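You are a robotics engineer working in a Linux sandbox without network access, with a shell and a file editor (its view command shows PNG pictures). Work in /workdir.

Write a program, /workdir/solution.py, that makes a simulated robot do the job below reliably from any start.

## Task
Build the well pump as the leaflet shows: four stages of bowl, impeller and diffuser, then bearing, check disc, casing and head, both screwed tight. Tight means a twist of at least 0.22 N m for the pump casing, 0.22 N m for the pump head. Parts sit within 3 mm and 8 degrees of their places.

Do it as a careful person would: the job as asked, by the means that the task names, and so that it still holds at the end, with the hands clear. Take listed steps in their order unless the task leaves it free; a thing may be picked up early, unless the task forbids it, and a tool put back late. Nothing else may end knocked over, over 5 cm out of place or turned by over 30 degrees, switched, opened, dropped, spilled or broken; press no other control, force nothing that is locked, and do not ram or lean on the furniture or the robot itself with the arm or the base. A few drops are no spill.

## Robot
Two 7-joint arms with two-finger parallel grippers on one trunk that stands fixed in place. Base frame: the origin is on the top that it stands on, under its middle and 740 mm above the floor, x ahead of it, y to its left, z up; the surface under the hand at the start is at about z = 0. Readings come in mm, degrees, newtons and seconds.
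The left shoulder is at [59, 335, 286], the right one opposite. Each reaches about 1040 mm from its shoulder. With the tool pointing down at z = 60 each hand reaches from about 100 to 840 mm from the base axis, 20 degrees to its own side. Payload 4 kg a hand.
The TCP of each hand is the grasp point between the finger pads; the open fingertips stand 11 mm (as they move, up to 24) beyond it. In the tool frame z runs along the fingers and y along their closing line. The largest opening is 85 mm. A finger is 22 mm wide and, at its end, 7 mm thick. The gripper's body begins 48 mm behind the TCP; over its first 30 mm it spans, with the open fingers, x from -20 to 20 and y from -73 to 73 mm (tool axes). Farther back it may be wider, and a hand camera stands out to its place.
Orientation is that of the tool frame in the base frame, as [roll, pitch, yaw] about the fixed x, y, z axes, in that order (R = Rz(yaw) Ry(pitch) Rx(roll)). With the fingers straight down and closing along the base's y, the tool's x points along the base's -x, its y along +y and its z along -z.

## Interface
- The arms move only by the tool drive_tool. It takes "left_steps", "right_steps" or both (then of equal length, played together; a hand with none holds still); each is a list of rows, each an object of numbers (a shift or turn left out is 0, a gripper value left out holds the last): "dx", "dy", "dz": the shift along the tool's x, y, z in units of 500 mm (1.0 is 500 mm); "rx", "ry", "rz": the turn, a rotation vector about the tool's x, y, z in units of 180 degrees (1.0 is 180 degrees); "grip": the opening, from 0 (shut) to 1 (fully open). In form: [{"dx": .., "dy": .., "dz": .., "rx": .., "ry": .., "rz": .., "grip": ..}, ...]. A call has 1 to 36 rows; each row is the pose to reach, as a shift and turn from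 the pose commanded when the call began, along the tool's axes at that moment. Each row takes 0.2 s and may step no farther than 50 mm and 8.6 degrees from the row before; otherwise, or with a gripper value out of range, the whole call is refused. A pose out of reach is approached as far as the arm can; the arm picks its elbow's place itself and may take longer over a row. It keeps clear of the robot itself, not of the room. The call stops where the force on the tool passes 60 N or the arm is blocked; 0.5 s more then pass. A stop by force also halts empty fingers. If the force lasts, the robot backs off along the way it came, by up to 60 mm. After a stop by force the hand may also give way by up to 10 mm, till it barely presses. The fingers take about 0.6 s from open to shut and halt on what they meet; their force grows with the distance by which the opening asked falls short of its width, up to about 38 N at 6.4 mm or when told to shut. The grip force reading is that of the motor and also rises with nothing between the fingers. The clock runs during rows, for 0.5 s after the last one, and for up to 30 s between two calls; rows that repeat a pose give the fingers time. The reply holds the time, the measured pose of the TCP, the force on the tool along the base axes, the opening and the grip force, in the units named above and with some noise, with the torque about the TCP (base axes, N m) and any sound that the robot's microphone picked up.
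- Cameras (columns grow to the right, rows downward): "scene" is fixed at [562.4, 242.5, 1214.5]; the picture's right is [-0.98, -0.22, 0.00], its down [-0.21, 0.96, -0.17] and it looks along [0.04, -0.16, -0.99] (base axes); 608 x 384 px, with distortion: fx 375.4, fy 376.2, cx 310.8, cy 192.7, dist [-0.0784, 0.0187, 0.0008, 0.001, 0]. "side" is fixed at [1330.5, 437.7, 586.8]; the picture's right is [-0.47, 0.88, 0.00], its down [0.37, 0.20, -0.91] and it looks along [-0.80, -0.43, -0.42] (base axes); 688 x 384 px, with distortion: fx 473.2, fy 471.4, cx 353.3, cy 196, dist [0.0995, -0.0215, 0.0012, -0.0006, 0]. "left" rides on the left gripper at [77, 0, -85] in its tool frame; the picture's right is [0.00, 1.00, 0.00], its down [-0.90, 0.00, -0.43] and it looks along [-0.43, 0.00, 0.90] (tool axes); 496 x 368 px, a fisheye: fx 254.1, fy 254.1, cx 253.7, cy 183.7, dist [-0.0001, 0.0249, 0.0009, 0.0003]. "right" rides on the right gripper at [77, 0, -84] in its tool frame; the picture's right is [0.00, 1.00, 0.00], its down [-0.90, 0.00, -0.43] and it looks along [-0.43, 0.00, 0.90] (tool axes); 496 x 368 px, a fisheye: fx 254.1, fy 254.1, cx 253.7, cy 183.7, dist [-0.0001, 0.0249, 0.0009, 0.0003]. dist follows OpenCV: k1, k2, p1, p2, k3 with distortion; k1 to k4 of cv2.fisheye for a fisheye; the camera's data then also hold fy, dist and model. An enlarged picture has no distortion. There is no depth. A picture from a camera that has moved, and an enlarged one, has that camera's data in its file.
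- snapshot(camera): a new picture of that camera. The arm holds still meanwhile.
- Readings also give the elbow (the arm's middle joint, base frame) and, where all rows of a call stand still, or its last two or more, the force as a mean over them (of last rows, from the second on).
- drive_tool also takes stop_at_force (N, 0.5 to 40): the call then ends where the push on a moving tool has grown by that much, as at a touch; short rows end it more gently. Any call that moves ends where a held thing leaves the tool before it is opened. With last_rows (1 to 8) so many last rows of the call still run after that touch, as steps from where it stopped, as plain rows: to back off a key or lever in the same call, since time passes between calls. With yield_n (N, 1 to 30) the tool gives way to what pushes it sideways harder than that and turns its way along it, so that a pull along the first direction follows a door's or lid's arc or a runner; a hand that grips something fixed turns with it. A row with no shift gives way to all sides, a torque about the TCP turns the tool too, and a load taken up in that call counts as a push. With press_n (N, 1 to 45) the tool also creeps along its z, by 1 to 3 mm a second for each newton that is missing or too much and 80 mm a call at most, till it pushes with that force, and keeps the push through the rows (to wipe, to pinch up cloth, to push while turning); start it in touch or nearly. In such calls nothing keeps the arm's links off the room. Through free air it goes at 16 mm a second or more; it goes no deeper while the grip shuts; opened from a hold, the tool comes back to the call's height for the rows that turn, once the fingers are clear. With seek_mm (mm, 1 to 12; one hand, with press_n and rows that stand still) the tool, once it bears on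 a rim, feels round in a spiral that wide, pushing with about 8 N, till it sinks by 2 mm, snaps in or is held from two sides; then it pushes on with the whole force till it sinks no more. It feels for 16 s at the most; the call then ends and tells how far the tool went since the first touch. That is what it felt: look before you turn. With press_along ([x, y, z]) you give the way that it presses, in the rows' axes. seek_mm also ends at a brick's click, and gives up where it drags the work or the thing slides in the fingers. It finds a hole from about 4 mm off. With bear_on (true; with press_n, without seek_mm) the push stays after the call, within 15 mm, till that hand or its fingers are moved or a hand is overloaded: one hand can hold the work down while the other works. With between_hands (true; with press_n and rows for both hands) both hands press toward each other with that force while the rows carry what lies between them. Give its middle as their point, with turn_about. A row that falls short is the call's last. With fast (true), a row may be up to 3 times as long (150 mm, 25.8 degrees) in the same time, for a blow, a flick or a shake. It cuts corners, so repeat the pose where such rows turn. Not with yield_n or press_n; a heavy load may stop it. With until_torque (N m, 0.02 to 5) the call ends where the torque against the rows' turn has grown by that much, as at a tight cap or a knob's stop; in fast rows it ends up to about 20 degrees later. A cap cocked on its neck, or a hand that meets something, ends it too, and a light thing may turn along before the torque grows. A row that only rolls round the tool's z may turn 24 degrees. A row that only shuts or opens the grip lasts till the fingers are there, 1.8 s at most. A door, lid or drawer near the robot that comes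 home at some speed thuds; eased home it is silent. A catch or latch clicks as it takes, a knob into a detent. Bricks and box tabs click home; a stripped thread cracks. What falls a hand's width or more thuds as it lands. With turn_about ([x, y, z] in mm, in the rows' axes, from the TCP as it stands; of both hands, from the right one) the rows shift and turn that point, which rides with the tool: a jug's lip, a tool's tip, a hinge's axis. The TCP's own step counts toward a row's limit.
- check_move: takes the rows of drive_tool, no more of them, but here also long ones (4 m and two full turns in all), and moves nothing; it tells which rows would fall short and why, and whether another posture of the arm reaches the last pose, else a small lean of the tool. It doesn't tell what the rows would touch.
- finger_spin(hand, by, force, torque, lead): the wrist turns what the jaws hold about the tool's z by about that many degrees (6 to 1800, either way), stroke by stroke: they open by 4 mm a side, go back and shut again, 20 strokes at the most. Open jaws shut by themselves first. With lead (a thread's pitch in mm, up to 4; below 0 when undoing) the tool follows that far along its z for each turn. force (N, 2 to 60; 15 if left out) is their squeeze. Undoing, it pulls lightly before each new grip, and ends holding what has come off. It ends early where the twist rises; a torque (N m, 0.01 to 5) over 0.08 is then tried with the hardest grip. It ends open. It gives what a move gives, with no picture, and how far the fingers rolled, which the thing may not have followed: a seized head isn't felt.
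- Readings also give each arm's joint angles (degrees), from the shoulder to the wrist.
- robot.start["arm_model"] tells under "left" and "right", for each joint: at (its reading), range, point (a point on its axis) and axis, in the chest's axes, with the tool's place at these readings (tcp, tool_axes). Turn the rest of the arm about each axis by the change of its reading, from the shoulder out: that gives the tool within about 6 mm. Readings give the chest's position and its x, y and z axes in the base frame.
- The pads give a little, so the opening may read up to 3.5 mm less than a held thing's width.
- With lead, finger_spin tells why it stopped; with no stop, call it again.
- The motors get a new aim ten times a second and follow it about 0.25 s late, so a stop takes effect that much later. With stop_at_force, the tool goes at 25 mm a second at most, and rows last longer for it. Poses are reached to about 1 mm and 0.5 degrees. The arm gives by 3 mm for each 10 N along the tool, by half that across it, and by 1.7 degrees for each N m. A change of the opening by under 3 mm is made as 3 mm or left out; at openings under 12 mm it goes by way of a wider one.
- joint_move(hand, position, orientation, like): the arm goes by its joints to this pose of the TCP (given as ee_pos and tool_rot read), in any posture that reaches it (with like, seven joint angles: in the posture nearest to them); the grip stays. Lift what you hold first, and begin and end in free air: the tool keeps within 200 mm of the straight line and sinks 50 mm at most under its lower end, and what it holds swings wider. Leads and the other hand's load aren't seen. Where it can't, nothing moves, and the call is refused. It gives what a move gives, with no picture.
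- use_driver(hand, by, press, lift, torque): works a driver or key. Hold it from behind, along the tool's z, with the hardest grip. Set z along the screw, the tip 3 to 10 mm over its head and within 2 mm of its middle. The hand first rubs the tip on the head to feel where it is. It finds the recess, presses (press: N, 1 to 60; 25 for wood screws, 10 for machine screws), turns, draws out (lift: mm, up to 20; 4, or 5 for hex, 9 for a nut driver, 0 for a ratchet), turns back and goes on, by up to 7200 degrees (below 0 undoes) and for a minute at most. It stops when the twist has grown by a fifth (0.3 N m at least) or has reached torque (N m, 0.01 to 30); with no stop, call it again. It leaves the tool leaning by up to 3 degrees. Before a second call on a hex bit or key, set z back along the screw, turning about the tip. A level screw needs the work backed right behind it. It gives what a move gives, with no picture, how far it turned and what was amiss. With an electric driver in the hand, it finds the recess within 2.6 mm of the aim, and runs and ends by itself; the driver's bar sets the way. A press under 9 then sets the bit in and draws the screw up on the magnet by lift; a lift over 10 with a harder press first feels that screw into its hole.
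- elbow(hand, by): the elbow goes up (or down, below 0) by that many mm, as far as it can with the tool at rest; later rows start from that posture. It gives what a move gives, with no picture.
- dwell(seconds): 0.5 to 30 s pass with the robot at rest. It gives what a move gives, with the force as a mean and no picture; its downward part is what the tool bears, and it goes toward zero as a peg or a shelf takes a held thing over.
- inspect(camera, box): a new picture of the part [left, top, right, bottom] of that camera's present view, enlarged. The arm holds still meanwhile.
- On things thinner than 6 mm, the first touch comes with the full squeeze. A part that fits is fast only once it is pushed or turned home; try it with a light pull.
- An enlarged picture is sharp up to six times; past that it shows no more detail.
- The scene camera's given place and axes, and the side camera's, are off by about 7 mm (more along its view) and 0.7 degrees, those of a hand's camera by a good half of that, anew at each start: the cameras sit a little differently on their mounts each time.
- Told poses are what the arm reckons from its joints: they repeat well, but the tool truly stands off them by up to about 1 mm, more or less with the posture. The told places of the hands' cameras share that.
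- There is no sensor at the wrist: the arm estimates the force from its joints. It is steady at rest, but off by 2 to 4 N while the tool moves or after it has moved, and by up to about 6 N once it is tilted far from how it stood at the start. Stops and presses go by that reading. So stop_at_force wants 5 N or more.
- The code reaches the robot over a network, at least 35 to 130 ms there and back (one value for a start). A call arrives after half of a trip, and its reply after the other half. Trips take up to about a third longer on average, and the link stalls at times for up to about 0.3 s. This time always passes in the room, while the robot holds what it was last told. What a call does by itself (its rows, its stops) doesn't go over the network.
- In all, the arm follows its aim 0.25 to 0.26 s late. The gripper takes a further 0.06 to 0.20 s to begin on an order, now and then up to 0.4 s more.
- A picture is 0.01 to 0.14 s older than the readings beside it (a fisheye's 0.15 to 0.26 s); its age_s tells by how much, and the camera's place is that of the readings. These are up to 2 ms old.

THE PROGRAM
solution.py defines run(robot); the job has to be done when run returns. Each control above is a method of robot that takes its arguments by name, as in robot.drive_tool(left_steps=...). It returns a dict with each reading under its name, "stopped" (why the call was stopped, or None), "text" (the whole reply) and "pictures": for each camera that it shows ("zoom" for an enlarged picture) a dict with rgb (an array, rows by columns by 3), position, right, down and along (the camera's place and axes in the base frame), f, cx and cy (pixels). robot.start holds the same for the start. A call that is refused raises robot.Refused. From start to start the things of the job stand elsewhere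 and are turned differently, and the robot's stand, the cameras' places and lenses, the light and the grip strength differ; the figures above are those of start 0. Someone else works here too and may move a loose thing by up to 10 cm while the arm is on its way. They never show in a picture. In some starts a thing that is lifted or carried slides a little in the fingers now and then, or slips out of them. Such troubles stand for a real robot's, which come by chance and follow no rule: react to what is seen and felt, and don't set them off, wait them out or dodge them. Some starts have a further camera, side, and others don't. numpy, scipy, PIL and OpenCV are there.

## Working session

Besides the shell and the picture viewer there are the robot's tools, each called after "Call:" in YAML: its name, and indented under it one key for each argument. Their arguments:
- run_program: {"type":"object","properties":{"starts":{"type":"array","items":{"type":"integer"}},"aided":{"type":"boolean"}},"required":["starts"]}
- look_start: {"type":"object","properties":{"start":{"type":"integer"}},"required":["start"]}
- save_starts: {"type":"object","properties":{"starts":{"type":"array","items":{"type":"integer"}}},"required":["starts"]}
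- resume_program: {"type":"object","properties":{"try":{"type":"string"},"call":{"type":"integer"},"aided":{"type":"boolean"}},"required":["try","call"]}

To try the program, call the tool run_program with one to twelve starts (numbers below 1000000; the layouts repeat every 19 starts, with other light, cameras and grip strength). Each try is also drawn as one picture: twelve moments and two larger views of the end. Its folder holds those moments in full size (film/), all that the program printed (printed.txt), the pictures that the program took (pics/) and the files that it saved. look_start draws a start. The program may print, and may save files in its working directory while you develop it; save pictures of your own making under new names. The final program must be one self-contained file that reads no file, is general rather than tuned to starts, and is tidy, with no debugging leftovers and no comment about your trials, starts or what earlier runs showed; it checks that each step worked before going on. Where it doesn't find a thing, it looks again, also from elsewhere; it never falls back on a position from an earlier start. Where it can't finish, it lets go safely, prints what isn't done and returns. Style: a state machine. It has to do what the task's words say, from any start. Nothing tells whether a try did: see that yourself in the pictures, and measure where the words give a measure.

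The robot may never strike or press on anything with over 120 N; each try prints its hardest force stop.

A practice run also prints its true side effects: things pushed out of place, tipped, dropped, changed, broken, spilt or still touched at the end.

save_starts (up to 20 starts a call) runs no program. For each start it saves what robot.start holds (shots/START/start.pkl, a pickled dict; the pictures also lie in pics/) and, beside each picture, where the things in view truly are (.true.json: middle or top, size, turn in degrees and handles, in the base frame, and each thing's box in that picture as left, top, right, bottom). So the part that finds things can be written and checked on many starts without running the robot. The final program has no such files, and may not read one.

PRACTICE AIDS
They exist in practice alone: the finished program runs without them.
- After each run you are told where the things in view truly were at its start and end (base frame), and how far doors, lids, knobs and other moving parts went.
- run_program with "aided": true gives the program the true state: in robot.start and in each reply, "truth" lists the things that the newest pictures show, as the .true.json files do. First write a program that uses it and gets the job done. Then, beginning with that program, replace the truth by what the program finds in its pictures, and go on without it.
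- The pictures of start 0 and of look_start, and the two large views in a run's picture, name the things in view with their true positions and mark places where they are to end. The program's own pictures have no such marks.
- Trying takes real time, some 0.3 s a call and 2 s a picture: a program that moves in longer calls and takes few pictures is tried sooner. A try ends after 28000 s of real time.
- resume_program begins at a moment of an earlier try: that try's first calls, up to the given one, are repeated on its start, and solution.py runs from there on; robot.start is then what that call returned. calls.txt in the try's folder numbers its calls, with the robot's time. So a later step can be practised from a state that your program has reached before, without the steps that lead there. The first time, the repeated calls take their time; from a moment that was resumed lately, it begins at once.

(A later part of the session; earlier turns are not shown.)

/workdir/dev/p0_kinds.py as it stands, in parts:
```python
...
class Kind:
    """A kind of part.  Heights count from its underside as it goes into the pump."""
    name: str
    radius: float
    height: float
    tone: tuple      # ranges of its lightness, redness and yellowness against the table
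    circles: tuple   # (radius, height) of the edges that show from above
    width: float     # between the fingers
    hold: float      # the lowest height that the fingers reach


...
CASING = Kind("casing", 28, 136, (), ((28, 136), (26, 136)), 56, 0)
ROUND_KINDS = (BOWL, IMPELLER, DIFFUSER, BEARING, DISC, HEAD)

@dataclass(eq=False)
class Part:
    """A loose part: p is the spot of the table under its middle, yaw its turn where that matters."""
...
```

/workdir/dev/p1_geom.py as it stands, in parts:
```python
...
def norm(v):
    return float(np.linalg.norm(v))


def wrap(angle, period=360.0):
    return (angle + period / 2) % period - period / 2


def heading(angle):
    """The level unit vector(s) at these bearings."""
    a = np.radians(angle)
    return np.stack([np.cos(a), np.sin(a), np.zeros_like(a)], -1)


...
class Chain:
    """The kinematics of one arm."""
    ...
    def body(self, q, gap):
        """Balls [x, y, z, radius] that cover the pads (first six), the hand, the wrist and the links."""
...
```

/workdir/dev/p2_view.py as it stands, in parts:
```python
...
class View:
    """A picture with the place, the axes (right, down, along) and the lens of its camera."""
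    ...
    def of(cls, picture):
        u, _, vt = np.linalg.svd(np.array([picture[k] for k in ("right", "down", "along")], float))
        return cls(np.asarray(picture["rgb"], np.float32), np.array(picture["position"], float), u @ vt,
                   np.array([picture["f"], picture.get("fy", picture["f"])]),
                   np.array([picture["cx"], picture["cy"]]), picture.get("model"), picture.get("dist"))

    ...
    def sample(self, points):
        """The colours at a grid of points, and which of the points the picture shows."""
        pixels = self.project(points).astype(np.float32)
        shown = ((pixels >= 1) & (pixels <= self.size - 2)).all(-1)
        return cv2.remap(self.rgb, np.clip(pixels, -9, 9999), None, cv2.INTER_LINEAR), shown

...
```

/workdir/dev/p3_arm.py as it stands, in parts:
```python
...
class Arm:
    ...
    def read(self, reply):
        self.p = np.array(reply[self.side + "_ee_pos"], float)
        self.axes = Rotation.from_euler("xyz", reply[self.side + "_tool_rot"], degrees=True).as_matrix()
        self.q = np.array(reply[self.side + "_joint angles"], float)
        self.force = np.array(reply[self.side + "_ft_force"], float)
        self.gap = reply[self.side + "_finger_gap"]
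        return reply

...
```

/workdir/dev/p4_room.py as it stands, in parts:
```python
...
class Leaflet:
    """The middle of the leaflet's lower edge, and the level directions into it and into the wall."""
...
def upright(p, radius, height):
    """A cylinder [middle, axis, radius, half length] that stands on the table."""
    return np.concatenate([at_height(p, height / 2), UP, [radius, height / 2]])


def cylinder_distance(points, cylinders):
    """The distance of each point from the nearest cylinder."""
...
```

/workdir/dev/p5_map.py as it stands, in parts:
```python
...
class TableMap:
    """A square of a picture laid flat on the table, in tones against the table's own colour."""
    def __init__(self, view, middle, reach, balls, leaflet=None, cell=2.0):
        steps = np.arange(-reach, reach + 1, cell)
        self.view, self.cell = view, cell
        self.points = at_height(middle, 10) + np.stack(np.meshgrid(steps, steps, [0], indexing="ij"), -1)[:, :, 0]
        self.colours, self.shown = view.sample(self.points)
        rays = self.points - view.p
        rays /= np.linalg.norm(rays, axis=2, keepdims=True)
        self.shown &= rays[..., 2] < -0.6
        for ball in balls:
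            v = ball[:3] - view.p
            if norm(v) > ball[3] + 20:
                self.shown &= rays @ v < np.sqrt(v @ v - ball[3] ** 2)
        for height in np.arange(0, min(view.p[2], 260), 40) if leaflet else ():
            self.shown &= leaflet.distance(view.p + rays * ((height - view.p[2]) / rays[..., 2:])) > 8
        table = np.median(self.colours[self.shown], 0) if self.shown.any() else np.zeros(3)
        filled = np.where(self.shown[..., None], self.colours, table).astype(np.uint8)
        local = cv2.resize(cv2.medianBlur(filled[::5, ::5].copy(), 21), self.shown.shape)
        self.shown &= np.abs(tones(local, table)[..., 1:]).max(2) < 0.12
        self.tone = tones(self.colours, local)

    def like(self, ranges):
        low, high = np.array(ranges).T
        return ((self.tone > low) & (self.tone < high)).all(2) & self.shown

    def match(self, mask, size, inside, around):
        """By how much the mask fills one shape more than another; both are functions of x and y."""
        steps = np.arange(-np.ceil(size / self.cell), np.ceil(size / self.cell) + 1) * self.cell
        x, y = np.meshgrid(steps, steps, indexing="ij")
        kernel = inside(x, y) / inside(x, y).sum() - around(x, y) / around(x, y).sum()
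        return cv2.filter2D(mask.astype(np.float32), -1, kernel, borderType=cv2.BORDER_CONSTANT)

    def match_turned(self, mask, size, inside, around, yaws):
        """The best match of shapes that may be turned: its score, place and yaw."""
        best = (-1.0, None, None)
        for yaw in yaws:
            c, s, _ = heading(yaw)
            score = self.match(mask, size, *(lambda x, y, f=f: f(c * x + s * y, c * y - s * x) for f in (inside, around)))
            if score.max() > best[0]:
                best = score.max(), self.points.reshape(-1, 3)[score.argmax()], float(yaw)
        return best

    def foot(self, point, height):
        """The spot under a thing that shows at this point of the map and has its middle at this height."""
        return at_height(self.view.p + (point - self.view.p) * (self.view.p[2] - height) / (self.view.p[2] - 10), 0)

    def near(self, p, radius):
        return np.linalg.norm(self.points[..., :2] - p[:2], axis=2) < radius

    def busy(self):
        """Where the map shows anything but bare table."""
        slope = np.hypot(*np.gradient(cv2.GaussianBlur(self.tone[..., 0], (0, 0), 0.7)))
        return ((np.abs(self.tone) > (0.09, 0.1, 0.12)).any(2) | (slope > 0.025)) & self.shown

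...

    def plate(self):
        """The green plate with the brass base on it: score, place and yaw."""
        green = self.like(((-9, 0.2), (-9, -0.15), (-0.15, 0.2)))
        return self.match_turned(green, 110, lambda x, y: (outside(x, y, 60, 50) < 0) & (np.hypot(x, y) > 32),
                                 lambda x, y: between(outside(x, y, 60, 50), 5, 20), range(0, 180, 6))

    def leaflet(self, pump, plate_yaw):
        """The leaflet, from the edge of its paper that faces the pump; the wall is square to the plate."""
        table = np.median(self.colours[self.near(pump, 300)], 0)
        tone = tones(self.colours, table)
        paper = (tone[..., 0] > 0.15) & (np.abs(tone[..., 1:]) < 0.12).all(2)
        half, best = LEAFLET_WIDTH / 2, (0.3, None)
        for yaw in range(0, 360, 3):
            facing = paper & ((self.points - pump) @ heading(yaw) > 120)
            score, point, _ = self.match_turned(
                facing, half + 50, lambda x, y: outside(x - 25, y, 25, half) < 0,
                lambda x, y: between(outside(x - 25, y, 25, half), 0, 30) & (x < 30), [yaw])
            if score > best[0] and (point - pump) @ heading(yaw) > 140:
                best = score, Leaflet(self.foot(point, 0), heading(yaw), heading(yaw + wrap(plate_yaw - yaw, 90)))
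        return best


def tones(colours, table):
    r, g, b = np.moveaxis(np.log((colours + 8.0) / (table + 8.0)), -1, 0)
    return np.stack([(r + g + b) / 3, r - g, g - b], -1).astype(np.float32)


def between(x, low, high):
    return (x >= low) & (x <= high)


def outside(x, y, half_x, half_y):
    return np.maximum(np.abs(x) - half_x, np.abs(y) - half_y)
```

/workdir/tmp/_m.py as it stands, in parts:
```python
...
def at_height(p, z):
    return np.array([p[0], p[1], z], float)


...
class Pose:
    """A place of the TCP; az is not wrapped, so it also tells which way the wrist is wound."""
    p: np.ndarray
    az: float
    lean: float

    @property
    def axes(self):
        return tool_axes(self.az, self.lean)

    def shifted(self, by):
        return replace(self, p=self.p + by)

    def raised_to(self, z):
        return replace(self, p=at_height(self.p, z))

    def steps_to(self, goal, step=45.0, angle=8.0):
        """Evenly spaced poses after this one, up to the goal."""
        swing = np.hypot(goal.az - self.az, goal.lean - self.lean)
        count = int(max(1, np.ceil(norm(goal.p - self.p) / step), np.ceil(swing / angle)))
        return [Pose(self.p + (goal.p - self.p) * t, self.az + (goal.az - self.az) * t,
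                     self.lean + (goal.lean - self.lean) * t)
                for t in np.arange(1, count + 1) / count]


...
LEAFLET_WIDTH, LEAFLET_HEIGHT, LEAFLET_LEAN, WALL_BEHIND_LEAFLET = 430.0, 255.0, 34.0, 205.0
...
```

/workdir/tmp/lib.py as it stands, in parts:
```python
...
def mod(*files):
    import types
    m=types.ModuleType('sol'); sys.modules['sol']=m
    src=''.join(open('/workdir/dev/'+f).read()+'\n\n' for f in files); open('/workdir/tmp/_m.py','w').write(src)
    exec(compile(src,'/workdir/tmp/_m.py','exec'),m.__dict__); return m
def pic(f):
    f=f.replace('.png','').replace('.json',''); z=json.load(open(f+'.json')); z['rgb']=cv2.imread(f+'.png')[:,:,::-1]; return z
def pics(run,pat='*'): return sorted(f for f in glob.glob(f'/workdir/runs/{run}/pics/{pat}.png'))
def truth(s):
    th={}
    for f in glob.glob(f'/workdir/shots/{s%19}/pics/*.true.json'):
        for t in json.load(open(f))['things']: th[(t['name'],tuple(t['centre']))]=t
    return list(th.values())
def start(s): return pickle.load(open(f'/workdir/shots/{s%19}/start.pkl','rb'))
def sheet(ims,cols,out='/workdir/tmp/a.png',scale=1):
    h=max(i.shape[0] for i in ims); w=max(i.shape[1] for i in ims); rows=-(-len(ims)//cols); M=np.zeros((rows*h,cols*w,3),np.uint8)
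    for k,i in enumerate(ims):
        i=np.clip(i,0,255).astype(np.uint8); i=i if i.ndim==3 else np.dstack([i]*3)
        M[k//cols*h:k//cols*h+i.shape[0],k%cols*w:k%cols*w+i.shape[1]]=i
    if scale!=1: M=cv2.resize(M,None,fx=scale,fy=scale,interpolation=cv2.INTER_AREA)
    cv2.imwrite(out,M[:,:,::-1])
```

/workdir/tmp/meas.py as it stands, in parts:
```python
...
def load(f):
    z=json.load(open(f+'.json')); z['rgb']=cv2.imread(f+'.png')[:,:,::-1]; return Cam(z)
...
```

```bash
cd /workdir; python3 - <<'E'
s=open('dev/p5_map.py').read()
a=s.index('    def busy(self):'); b=s.index('    def plate(self):')
s=s[:a]+'''    def stands_out(self, point, kind):
        """The contrast between a round part's face and the table that most of its rim reaches."""
        radii = np.concatenate([np.linspace(0.6, 0.9, 4) * kind.radius, kind.radius + np.linspace(5, 14, 4)])
        cells = (point - self.points[0, 0] + heading(np.arange(0.0, 360, 10))[:, None] * radii[:, None]) / self.cell
        cells = cells[..., 1::-1].astype(np.float32)
        shown = cv2.remap(self.shown.astype(np.uint8), cells, None, cv2.INTER_NEAREST).all(1)
        if shown.mean() < 0.7:
            return 0.0
        tone = cv2.remap(self.tone, cells, None, cv2.INTER_LINEAR)[shown]
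        face = np.median(tone[:, :4], (0, 1))
        along = tone @ face / max(norm(face), 1e-6)
        return np.percentile(along[:, :4].mean(1) - along[:, 4:].min(1), 12) / max(norm(face), 0.2)

    def round_parts(self):
        found = []
        for kind in ROUND_KINDS:
            r = kind.radius
            score = self.match(self.like(kind.tone), r + 20, lambda x, y: between(np.hypot(x, y), 0.45 * r, r),
                               lambda x, y: between(np.hypot(x, y), r + 8, r + 18))
            while score.max() > 0.45:
                point = self.points.reshape(-1, 3)[score.argmax()]
                found.append(Part(kind, self.foot(point, 0.6 * kind.height), self.stands_out(point, kind), score.max()))
                score[self.near(point, 2 * r)] = 0
        return found

    def casing(self):
        """The lying casing: a patch of its size whose shading runs in straight bands."""
        light = cv2.GaussianBlur(self.tone[..., 0], (0, 0), 0.8)
        grey = cv2.erode(self.like(((-9, 9), (-0.12, 0.15), (-0.15, 0.2))).astype(np.uint8), np.ones((3, 3)))
        slope = np.stack([*np.gradient(light), 0 * light], -1)
        best = (0, None)
        for yaw in range(0, 180, 6):
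            bands = np.abs(slope @ heading(yaw + 90)) - 3 * np.abs(slope @ heading(yaw))
            score, point, _ = self.match_turned(np.clip(bands / 0.02, 0, 1) * grey, 110, lambda x, y: outside(x, y, 62, 30) < 0,
                                                lambda x, y: between(outside(x, y, 68, 28), 10, 30), [yaw])
            if score > best[0]:
                best = score, Part(CASING, self.foot(point, 28), yaw, score)
        return best

'''+s[b:]
open('dev/p5_map.py','w').write(s)
E
cd tmp; cat > t13.py <<'E'
from lib import *
import time
S=mod('p1_geom.py','p0_kinds.py','p2_view.py','p4_room.py','p5_map.py')
PARKED=np.array([0,-30,0,122,0,63,0.]); ims=[]; good={}; bad={}; crops=[]
def crop(M,p): return M.view.sample(p+np.stack(np.meshgrid(np.arange(100,-100,-1.25),np.arange(100,-100,-1.25),[10],indexing='ij'),-1)[:,:,0])[0]
for s in range(19):
    run=f'017_start{s}' if s<10 else f'018_start{s}'; st=start(s); T=truth(s)
    ch=[S.Chain(st,k) for k in('left','right')]
    balls=np.vstack([c.body(PARKED,85) for c in ch]+[[[*c.shoulder[:2],z,62] for c in ch for z in range(10,290,40)]]+[[[-20,0,z,55] for z in (10,50)]+[[x,0,100,40] for x in(-20,10,40)]])
    v=S.View.of(pic(pics(run,'*scene')[-1]))
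    M=S.TableMap(v,[450,0],660,balls,cell=4.); pl=M.plate(); lf=M.leaflet(pl[1],pl[2])[1]
    B=np.vstack([balls,[[*pl[1][:2],z,r] for z,r in((10,50),(45,40),(80,12),(100,12),(120,12),(140,12),(160,12))]])
    fs=[f for f in pics(run,'*zoom')[:6] if pic(f)['position'][2]>900]
    for f in fs+pics(run,'*left')[1:2]+pics(run,'*right')[1:2]:
        v=S.View.of(pic(f)); 
        if v.p[2]>900:
            d=np.linalg.solve(v.axes,[*((v.size/2-v.middle)/v.focal),1]); mid=v.p-d*v.p[2]/d[2]; reach=340
        else: mid=v.p; reach=450
        M=S.TableMap(v,mid,reach,B,lf); M.shown&=(M.points[...,0]>-20)
        for p in M.round_parts()+[M.casing()[1]]:
            if p is None: continue
            c=[(np.linalg.norm(np.array(u['centre'][:2])-p.p[:2]),i) for i,u in enumerate(T) if p.kind.name in u['name']]
            d,i=min(c) if c else (999,0); hand=v.p[2]<900
            rec=(p.score,p.yaw,d,abs(S.wrap(p.yaw-T[i]['yaw'],180)),s,i,hand)
            (good if d<42 else bad).setdefault(p.kind.name,[]).append(rec+(crop(M,p.p),))
pickle.dump((good,bad),open('det.pkl','wb'))
np.set_printoptions(precision=2)
for k,g in sorted(good.items()):
    g=np.array([x[:7] for x in g],float); b=np.array([x[:7] for x in bad.get(k,[(0,)*7])],float)
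    print(k,len(g),'score',np.percentile(g[:,0],[0,5,20,50]),'out',np.percentile(g[:,1],[0,5,20,50]),'| false',len(b),np.sort(b[:,0])[::-1][:5],np.sort(b[:,1])[::-1][:6], np.percentile(g[:,3],[50,90,100]) if k=='casing' else '')
E
python3 t13.py
```

```text
bearing 49 score [0.57 0.61 0.83 0.97] out [0.   0.31 0.87 0.93] | false 6 [0.53 0.52 0.51 0.5  0.49] [0.9  0.83 0.8  0.78 0.   0.  ] 
bowl 223 score [0.47 0.57 0.71 0.81] out [-1.1  -0.4  -0.06  0.34] | false 349 [0.84 0.84 0.84 0.83 0.82] [0.79 0.78 0.7  0.62 0.55 0.54] 
casing 58 score [0.18 0.39 0.47 0.57] out [ 0.   6.  34.8 84. ] | false 94 [0.64 0.64 0.51 0.37 0.35] [174. 174. 174. 168. 168. 168.] [2. 4. 6.]
check disc 63 score [0.61 0.8  0.86 0.91] out [0.   0.66 0.84 0.89] | false 1 [0.] [0.] 
diffuser 231 score [0.45 0.65 0.91 0.98] out [0.   0.   0.72 0.8 ] | false 129 [0.86 0.83 0.8  0.8  0.78] [0.65 0.52 0.5  0.45 0.44 0.44] 
head 45 score [0.51 0.57 0.74 0.88] out [-0.15 -0.08  0.38  0.77] | false 31 [0.77 0.73 0.68 0.62 0.6 ] [0.95 0.94 0.91 0.9  0.87 0.85] 
impeller 251 score [0.46 0.76 0.97 0.99] out [0.   0.   0.87 0.94] | false 1 [0.] [0.] 
```

```bash
cd /workdir/tmp; cat > t14.py <<'E'
from lib import *
good,bad=pickle.load(open('det.pkl','rb')); ims=[]
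def row(L,n=12):
    for k in range(n):
        if k<len(L): im=L[k][7].astype(np.uint8).copy(); cv2.putText(im,'%.2f %.2f s%d %s'%(L[k][0],L[k][1],L[k][4],'h' if L[k][6] else ''),(2,12),0,0.42,(255,0,0),1); ims.append(im)
        else: ims.append(np.zeros((160,160,3)))
row(sorted(good['bowl'],key=lambda x:x[1])[::4]); row(sorted(bad['bowl'],key=lambda x:-x[1]))
row(sorted([g for g in good['diffuser']],key=lambda x:x[1])[::2]); row(sorted(bad['diffuser'],key=lambda x:-x[1]))
row(sorted(bad['head'],key=lambda x:-x[1]),8); row(sorted(bad['bearing'],key=lambda x:-x[1]),4)
row(sorted(good['casing'],key=lambda x:x[0]),6); row(sorted(bad['casing'],key=lambda x:-x[0]),6)
sheet(ims,12)
E
python3 t14.py
```

```text
(no output)
```

View /workdir/tmp/a.png

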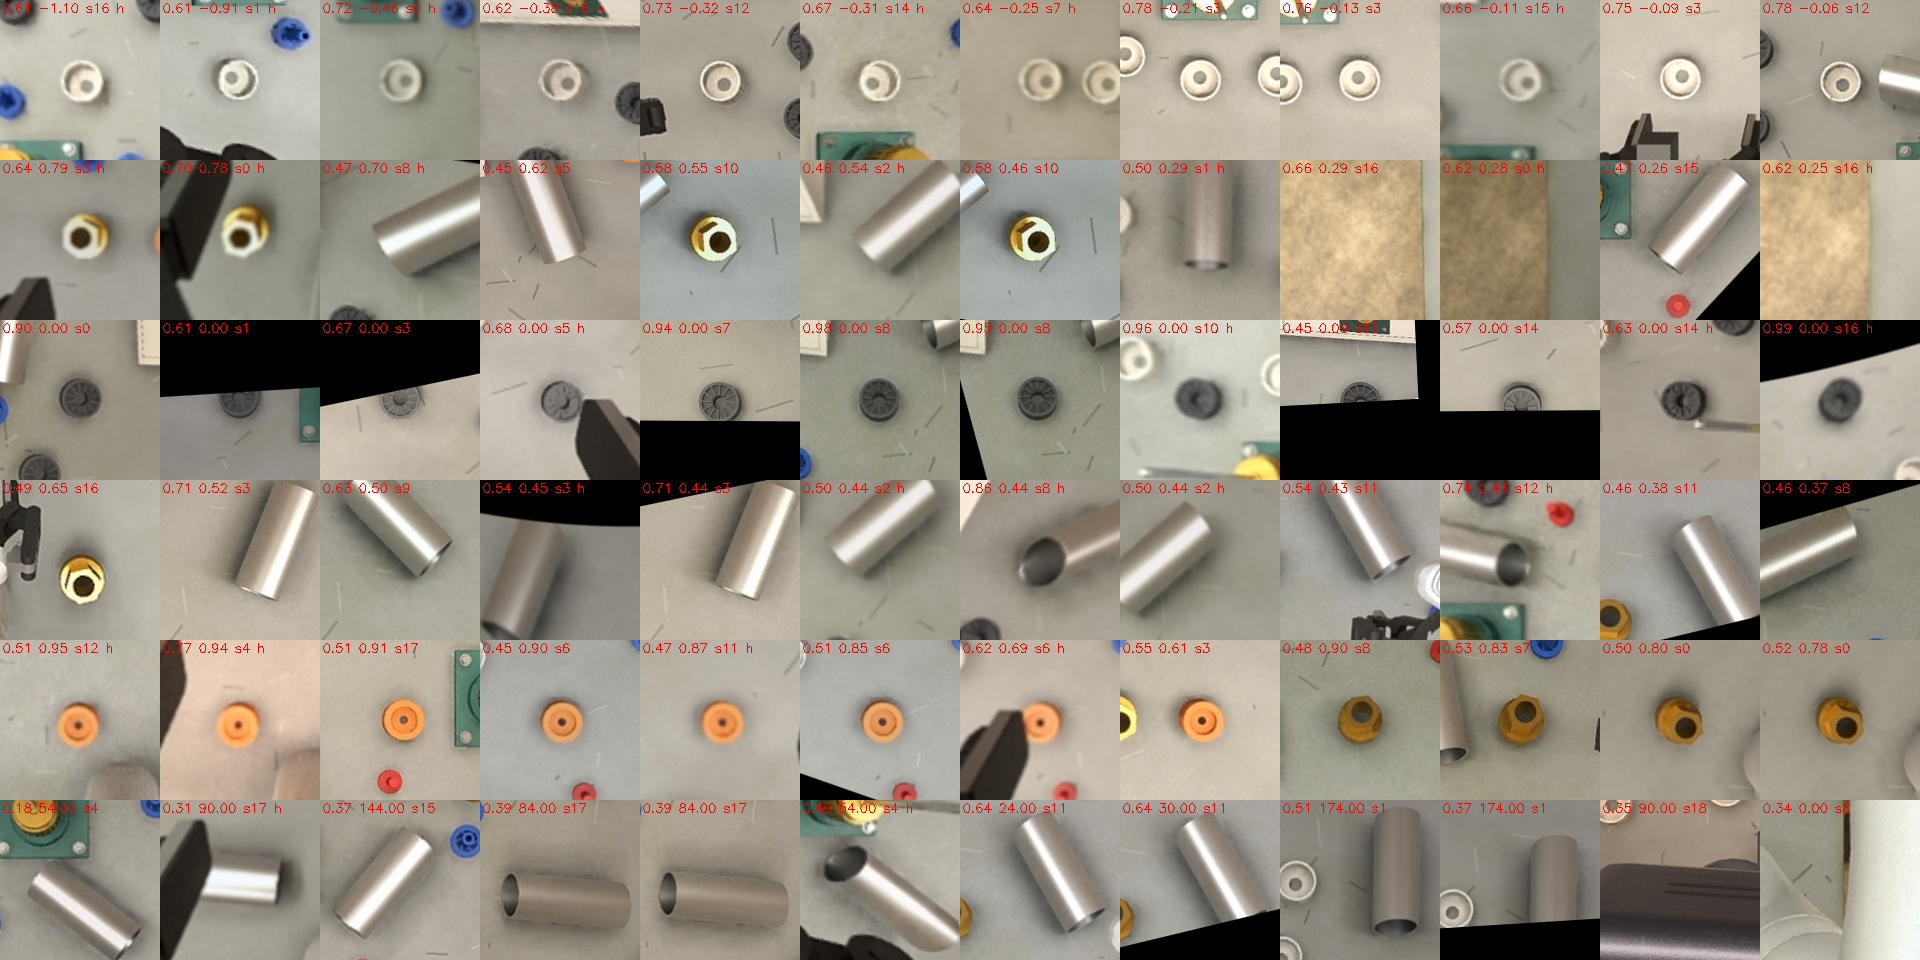

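```bash
cd /workdir; python3 - <<'E'
s=open('dev/p0_kinds.py').read()
a=s.index('BOWL = '); b=s.index('@dataclass(eq=False)')
s=s[:a]+'''ANY, GREY, VIVID = (-999, 999), (0, 0.13), (0.3, 9)
BOWL = Kind("bowl", 25, 14, ((0.07, 9), GREY, ANY), ((25, 14), (23, 14), (8.8, 2)), 50, 1.5)
IMPELLER = Kind("impeller", 20.5, 25, (ANY, VIVID, (-160, -90)), ((20.5, 7.5), (14, 7.5)), 16, 9)
DIFFUSER = Kind("diffuser", 25, 14, ((-1.1, -0.25), GREY, ANY), ((25, 14), (21, 14)), 50, 3.5)
BEARING = Kind("bearing", 25, 17, (ANY, VIVID, (30, 63)), ((25, 17), (16.7, 17), (5.2, 12)), 50, 1.5)
DISC = Kind("check disc", 15, 26, (ANY, VIVID, (-20, 22)), ((15, 5), (6, 26)), 12, 8)
HEAD = Kind("head", 28, 40, (ANY, (0.14, 9), (63, 150)), ((28, 22), (13.5, 40)), 56, 11)
CASING = Kind("casing", 28, 136, (ANY, (0, 0.22), ANY), ((28, 136), (26, 136)), 56, 0)


'''+s[b:]
s=s.replace("lightness, redness and yellowness","lightness, chroma and hue")
open('dev/p0_kinds.py','w').write(s)
s=open('dev/p5_map.py').read()
a=s.index('    def like(self'); b=s.index('    def match(self')
s=s[:a]+'''    def like(self, ranges):
        """Where lightness, chroma and hue lie within the ranges."""
        light, red, yellow = np.moveaxis(self.tone, -1, 0)
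        values = light, np.hypot(red, yellow), np.degrees(np.arctan2(yellow, red))
        return np.all([between(v, *limits) for v, limits in zip(values, ranges)], 0) & self.shown

'''+s[b:]
s=s.replace("""self.shown &= np.abs(tones(local, table)[..., 1:]).max(2) < 0.12""","""self.shown &= np.abs(tones(local, 128.0)[..., 1:] - 0.05).max(2) < 0.2""")
a=s.index('    def stands_out(self'); b=s.index('    def plate(self):')
s=s[:a]+'''    def stands_out(self, point, radius):
        """The contrast against the table that a round part's rim reaches on nearly all sides."""
        radii = radius + np.array([-8, -6, -4, -2, 0, 2, 8, 11, 14])
        cells = (point - self.points[0, 0] + heading(np.arange(0.0, 360, 10))[:, None] * radii[:, None]) / self.cell
        cells = cells[..., 1::-1].astype(np.float32)
        shown = cv2.remap(self.shown.astype(np.uint8), cells, None, cv2.INTER_NEAREST)[:, :7].all(1)
        if shown.mean() < 0.65:
            return 0.0
        tone = cv2.remap(self.tone, cells, None, cv2.INTER_LINEAR)[shown]
        face = np.median(tone[:, :4], (0, 1))
        along = tone @ face / max(norm(face), 1e-6)
        return np.percentile(along[:, :6].max(1) - np.maximum(along[:, 6:].min(1), 0), 12) / max(norm(face), 0.2)

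    def casing(self):
        """The lying casing, if any: a patch of its size whose shading runs in straight bands."""
        light = cv2.GaussianBlur(self.tone[..., 0], (0, 0), 0.8)
        grey = cv2.erode(self.like(CASING.tone).astype(np.uint8), np.ones((3, 3)))
        slope = np.stack([*np.gradient(light), 0 * light], -1)

        def bands(yaw):
            return grey * np.clip((np.abs(slope @ heading(yaw + 90)) - 3 * np.abs(slope @ heading(yaw))) / 0.02, 0, 1)

        score, point, yaw = self.match_turned(bands, 110, lambda x, y: outside(x, y, 62, 30) < 0,
                                              lambda x, y: between(outside(x, y, 68, 28), 10, 30), range(0, 180, 6))
        return [Part(CASING, self.foot(point, 28), yaw, score)] if score > 0.3 else []

    def parts(self):
        """The loose parts in view; the kinds that are surest to tell claim their spots first."""
        found = []
        for kind in (IMPELLER, DISC, BEARING, HEAD, CASING, DIFFUSER, BOWL):
            if kind is CASING:
                found += self.casing()
                continue
            r = kind.radius
            score = self.match(self.like(kind.tone), r + 20, lambda x, y: between(np.hypot(x, y), 0.45 * r, r),
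                               lambda x, y: between(np.hypot(x, y), r + 8, r + 18))
            while score.max() > 0.45:
                point = self.points.reshape(-1, 3)[score.argmax()]
                part = Part(kind, self.foot(point, 0.6 * kind.height), self.stands_out(point, r), score=score.max())
                if all(other.distance(part.p) > 15 for other in found) and self.stands_out(point, r) > 0.2:
                    found.append(part)
                score[self.near(point, 2 * r)] = 0
        return found

'''+s[b:]
s=s.replace('''            score = self.match(mask, size, *(lambda''','''            score = self.match(mask(yaw), size, *(lambda''')
s=s.replace("green = self.like(((-9, 0.2), (-9, -0.15), (-0.15, 0.2)))\n        return self.match_turned(green,","green = self.like((ANY, (0.15, 9), (130, 180))) | self.like((ANY, (0.15, 9), (-180, -160)))\n        return self.match_turned(lambda yaw: green,")
a=s.index('        half, best = LEAF'); b=s.index('def tones')
s=s[:a]+'''        half = LEAFLET_WIDTH / 2
        score, point, yaw = self.match_turned(
            lambda yaw: paper & ((self.points - pump) @ heading(yaw) > 120), half + 50,
            lambda x, y: outside(x - 25, y, 25, half) < 0,
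            lambda x, y: between(outside(x - 25, y, 25, half), 0, 30) & (x < 30), range(0, 360, 3))
        return score, Leaflet(self.foot(point, 0), heading(yaw), heading(yaw + wrap(plate_yaw - yaw, 90)))


'''+s[b:]
open('dev/p5_map.py','w').write(s)
s=open('dev/p0_kinds.py').read()
s+='''
    @property
    def cylinder(self):
        if self.kind is CASING:
            return np.concatenate([at_height(self.p, 28), heading(self.yaw), [28, 68]])
        return upright(self.p, self.kind.radius, self.kind.height)

    def distance(self, spot):
        """How far a spot of the table is from the part's outline."""
        return cylinder_distance(at_height(spot, self.cylinder[2])[None], self.cylinder[None])[0]
'''
open('dev/p0_kinds.py','w').write(s)
E
cd tmp; sed -i 's/M.round_parts()+\[M.casing()\[1\]\]/M.parts()/; s/if d<42 else/if d<(42 if p.kind is not S.CASING else 60) else/; s/    B=np.vstack/    print(s,round(pl[0],2),pl[1][:2],lf.foot[:2],end=" | ")\n    B=np.vstack/' t13.py; cat >> t13.py <<'E'
for s in range(19):
    seen={x[5] for g in good.values() for x in g if x[4]==s}; m=[(u['name'],u['centre']) for i,u in enumerate(truth(s)) if i not in seen]
    if m: print('missed',s,m)
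E
python3 t13.py; sed -i "s/bad\[\('[a-z]*'\)\]/bad.get(\1,[])/g" t14.py; python3 t14.py
```

```text
0 0.76 [486.  12.] [ 711.2 -268.2] | 1 0.76 [334. -60.] [583.3 109.4] | 2 0.76 [306. -60.] [773.1  69.5] | 3 0.7 [342.  32.] [589.8 204.5] | 4 0.72 [278. -20.] [707.9 143. ] | 5 0.69 [350. -72.] [585.6  89.3] | 6 0.73 [334.  60.] [607.2 278.1] | 7 0.78 [294.  -4.] [583.5 129.5] | 8 0.71 [350.  56.] [813.9 278.6] | 9 0.77 [334.  24.] [  7.  352.9] | 10 0.74 [346.  -8.] [614.  250.4] | 11 0.75 [290.  12.] [561.9 210.9] | 12 0.73 [342.  44.] [797.  114.1] | 13 0.77 [338. -60.] [ -29.1 -479. ] | 14 0.65 [362. -64.] [617.6 205.4] | 15 0.75 [346. 132.] [569.4 358.9] | 16 0.79 [498.  16.] [ 691.4 -417.9] | 17 0.79 [466.   8.] [-13.1 258.8] | 18 0.76 [338. -88.] [818.3 137.5] | bearing 38 score [0.85 0.93 0.98 1.  ] out [0.86 0.91 0.97 1.04] | false 1 [0.] [0.] 
bowl 199 score [0.47 0.61 0.72 0.81] out [0.31 0.57 0.73 0.97] | false 43 [0.82 0.8  0.77 0.75 0.75] [1.   0.6  0.56 0.53 0.52 0.52] 
casing 46 score [0.3  0.39 0.5  0.57] out [  0.  12.  42. 117.] | false 26 [0.58 0.57 0.57 0.56 0.53] [168.  90.  90.  90.  90.  90.] [2.  4.5 6. ]
check disc 52 score [0.91 0.95 0.99 1.  ] out [0.96 0.97 0.98 0.99] | false 1 [0.8] [0.99] 
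diffuser 212 score [0.6  0.81 0.93 0.98] out [0.65 0.86 0.93 0.99] | false 20 [0.86 0.71 0.71 0.7  0.7 ] [0.53 0.51 0.46 0.45 0.43 0.37] 
head 36 score [0.54 0.68 0.94 0.98] out [0.28 0.4  0.82 0.92] | false 4 [0.58 0.5  0.47 0.46] [0.96 0.9  0.42 0.22] 
impeller 200 score [0.6  0.9  0.96 0.98] out [0.91 0.96 1.   1.05] | false 1 [0.] [0.] 
missed 2 [('pump impeller', [270.0, -349.0, 12.0]), ('pump bowl', [154.0, -134.0, 7.0]), ('pump impeller', [240.0, -173.0, 12.0]), ('pump diffuser', [400.0, -140.0, 7.0]), ('pump impeller', [379.0, -261.0, 12.0]), ('top bearing', [95.0, -237.0, 9.0]), ('check disc', [454.0, -378.0, 13.0]), ('pump casing', [562.0, -201.0, 28.0]), ('pump head', [372.0, -477.0, 20.0])]
missed 4 [('pump bowl', [396.0, -143.0, 7.0]), ('pump impeller', [316.0, -161.0, 12.0]), ('pump impeller', [558.0, -180.0, 12.0]), ('top bearing', [138.0, -238.0, 9.0]), ('check disc', [287.0, -272.0, 13.0]), ('pump casing', [174.0, -72.0, 28.0]), ('pump head', [307.0, -413.0, 20.0])]
missed 9 [('pump bowl', [193.0, 320.0, 7.0])]
missed 12 [('pump impeller', [293.0, -142.0, 12.0]), ('pump impeller', [333.0, -314.0, 12.0]), ('top bearing', [155.0, -275.0, 9.0]), ('check disc', [507.0, -72.0, 13.0]), ('pump head', [434.0, -166.0, 20.0])]
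missed 16 [('pump bowl', [460.0, 141.0, 7.0]), ('pump impeller', [470.0, -189.0, 12.0]), ('pump impeller', [259.0, 140.0, 12.0]), ('top bearing', [360.0, 236.0, 9.0]), ('check disc', [405.0, -296.0, 13.0]), ('pump casing', [281.0, -96.0, 28.0]), ('pump head', [84.0, 192.0, 20.0])]
missed 17 [('pump casing', [182.0, -191.0, 28.0])]
missed 18 [('pump bowl', [375.0, 391.0, 7.0])]
```

View /workdir/tmp/a.png

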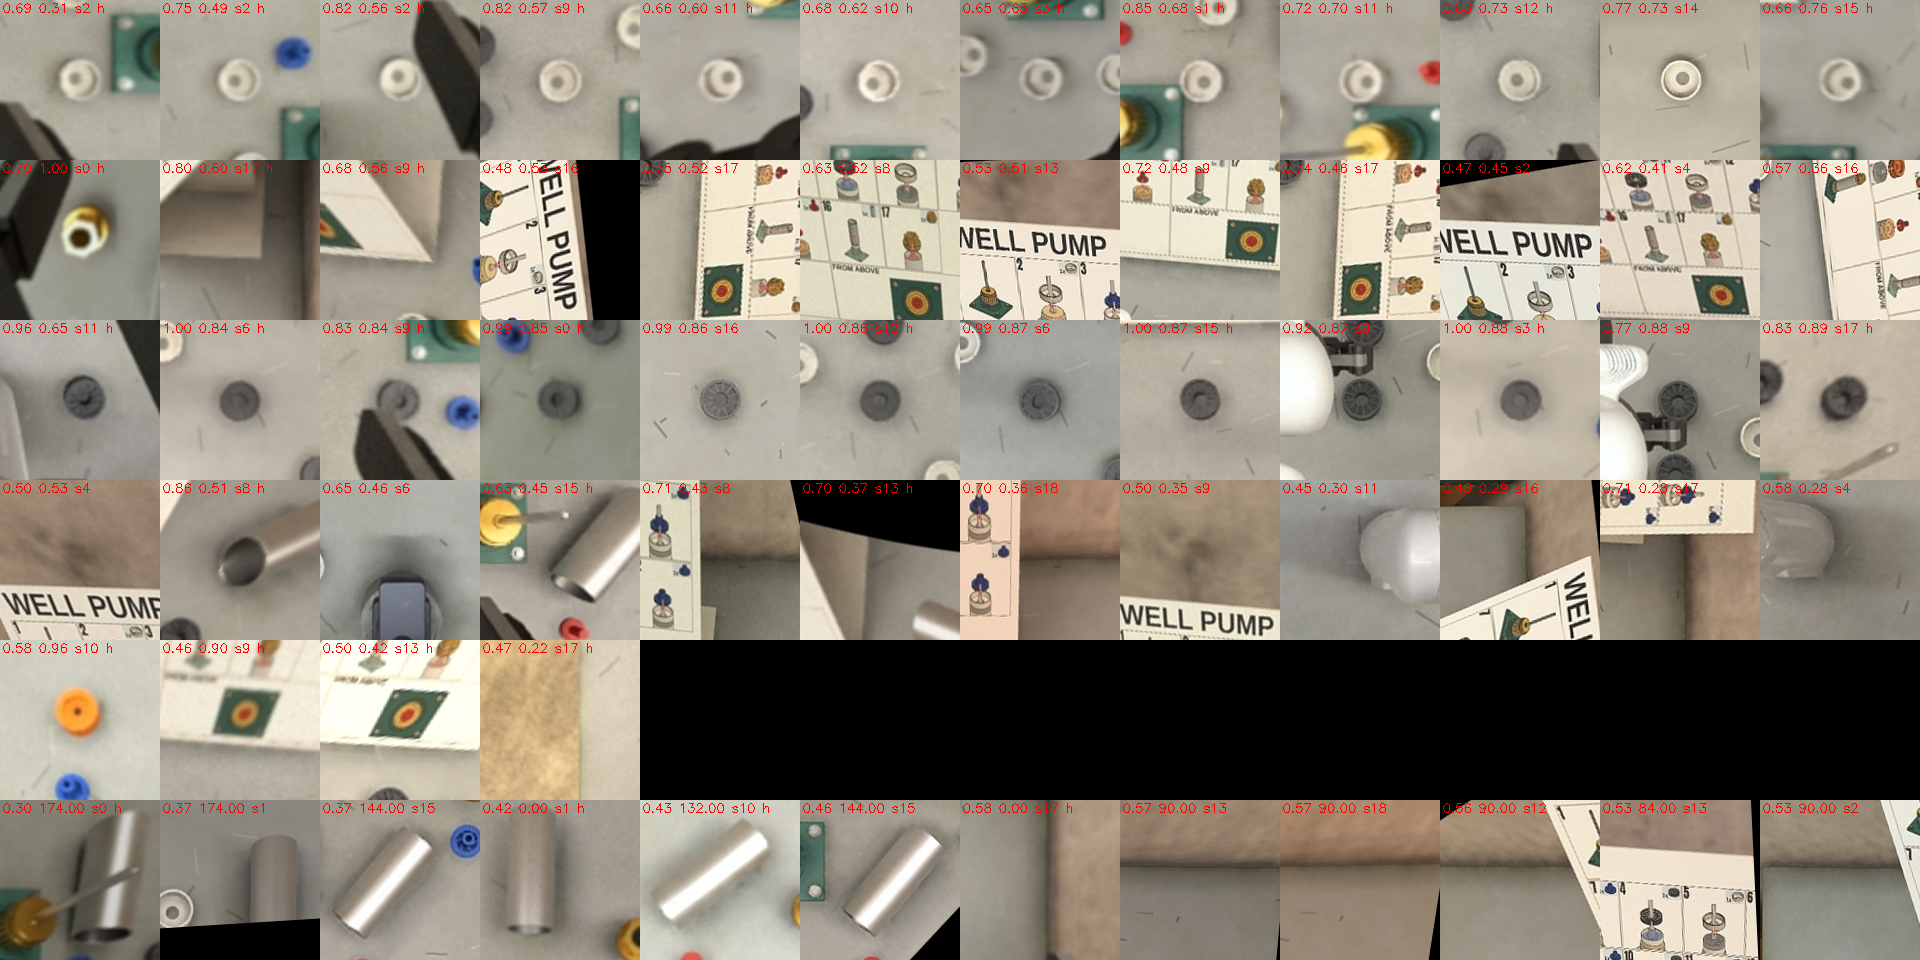

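```bash
cd /workdir; python3 - <<'E'
s=open('dev/p5_map.py').read()
s=s.replace("def match_turned(self, mask, size, inside, around, yaws):","def match_turned(self, mask, size, inside, around, yaws, where=lambda yaw: 1):")
s=s.replace("""            if score.max() > best[0]:
                best = score.max(), self.points""","""            score *= where(yaw)
            if score.max() > best[0]:
                best = score.max(), self.points""")
s=s.replace("""            lambda yaw: paper & ((self.points - pump) @ heading(yaw) > 120), half + 50,
            lambda x, y: outside(x - 25, y, 25, half) < 0,
            lambda x, y: between(outside(x - 25, y, 25, half), 0, 30) & (x < 30), range(0, 360, 3))""","""            lambda yaw: paper, half + 50, lambda x, y: outside(x - 25, y, 25, half) < 0,
            lambda x, y: between(outside(x - 25, y, 25, half), 0, 30) & (x < 30), range(0, 360, 3),
            where=lambda yaw: (self.points - pump) @ heading(yaw) > 120)""")
s=s.replace("""    r, g, b = np.moveaxis(np.log((colours + 8.0) / (table + 8.0)), -1, 0)
    return np.stack([(r + g + b) / 3, r - g, g - b], -1).astype(np.float32)""","""    r, g, b = np.moveaxis((colours + 8.0) / (table + 8.0), -1, 0)
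    light = (r + g + b) / 3
    return np.stack([np.log(light), (r - g) / light, (g - b) / light], -1).astype(np.float32)""")
s=s.replace("> 0.2:\n                    found.append","> 0.3:\n                    found.append")
open('dev/p5_map.py','w').write(s)
E
cd tmp; cat > t15.py <<'E'
from lib import *
S=mod('p1_geom.py','p0_kinds.py','p2_view.py','p4_room.py','p5_map.py')
good,bad=pickle.load(open('det.pkl','rb'))
g=np.arange(100,-100,-1.25); R=np.hypot(*np.meshgrid(g,g))
for k in('bearing','head','check disc','impeller'):
    H=[]
    for x in good[k]+(bad['head'][:1] if k=='bearing' else []):
        c=x[7]; t=S.tones(c,np.median(c[(R>45)&(R<70)],0))[(R>8)&(R<22)]; ch=np.hypot(t[:,1],t[:,2]); t=t[ch>0.15]
        H.append(np.percentile(np.degrees(np.arctan2(t[:,2],t[:,1])),[20,50,80]))
    print(k,np.min(H,0),np.median(H,0),np.max(H,0))
E
python3 t15.py
```

```text
bearing [31.9 34.7 35.4] [35.8 38.3 40.5] [ 55.2 104.5 159.5]
head [49.5 55.8 57.7] [56.  59.9 62.3] [59.1 70.2 89.8]
check disc [-0.7 -0.2  0.4] [0.9 1.6 2.3] [2.1 2.8 3.8]
impeller [-113.7 -112.7 -111.8] [-110.8 -109.9 -108.6] [-105.1 -103.7 -102.1]
```

```bash
cd /workdir; sed -i 's/(30, 63)/(22, 50)/; s/(63, 150)/(50, 150)/; s/(-20, 22)/(-20, 18)/' dev/p0_kinds.py; cd tmp; python3 t13.py | sed 's/.*| bearing/bearing/'; python3 - <<'E'
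from lib import *
good,bad=pickle.load(open('det.pkl','rb')); ims=[]
for k,L in bad.items():
    for x in sorted(L,key=lambda x:-x[1 if k!='casing' else 0])[:12]:
        im=x[7].astype(np.uint8).copy(); cv2.putText(im,'%s %.2f %.2f s%d %s'%(k[:4],x[0],x[1],x[4],'h' if x[6] else ''),(2,12),0,0.38,(255,0,0),1); ims.append(im)
sheet(ims,10)
E
```

```text
bearing 49 score [0.63 0.98 1.   1.  ] out [0.87 0.9  0.97 1.03] | false 1 [0.] [0.] 
bowl 219 score [0.47 0.61 0.72 0.81] out [0.33 0.55 0.73 0.96] | false 3 [0.71 0.66 0.62] [1.   0.34 0.31] 
casing 61 score [0.3  0.37 0.47 0.57] out [ 0.  6. 30. 90.] | false 4 [0.46 0.35 0.35 0.34] [90. 54.  0.  0.] [2. 4. 6.]
check disc 63 score [0.93 0.95 0.99 1.  ] out [0.96 0.98 0.99 1.  ] | false 3 [0.84 0.81 0.81] [0.95 0.95 0.86] 
diffuser 218 score [0.59 0.83 0.94 0.98] out [0.65 0.87 0.93 0.99] | false 5 [0.86 0.65 0.63 0.57 0.49] [0.79 0.51 0.46 0.45 0.42] 
head 43 score [0.58 0.7  0.95 1.  ] out [0.38 0.42 0.76 0.87] | false 1 [0.63] [0.87] 
impeller 236 score [0.61 0.91 0.97 0.99] out [0.85 0.96 1.   1.04] | false 1 [0.] [0.] 
```

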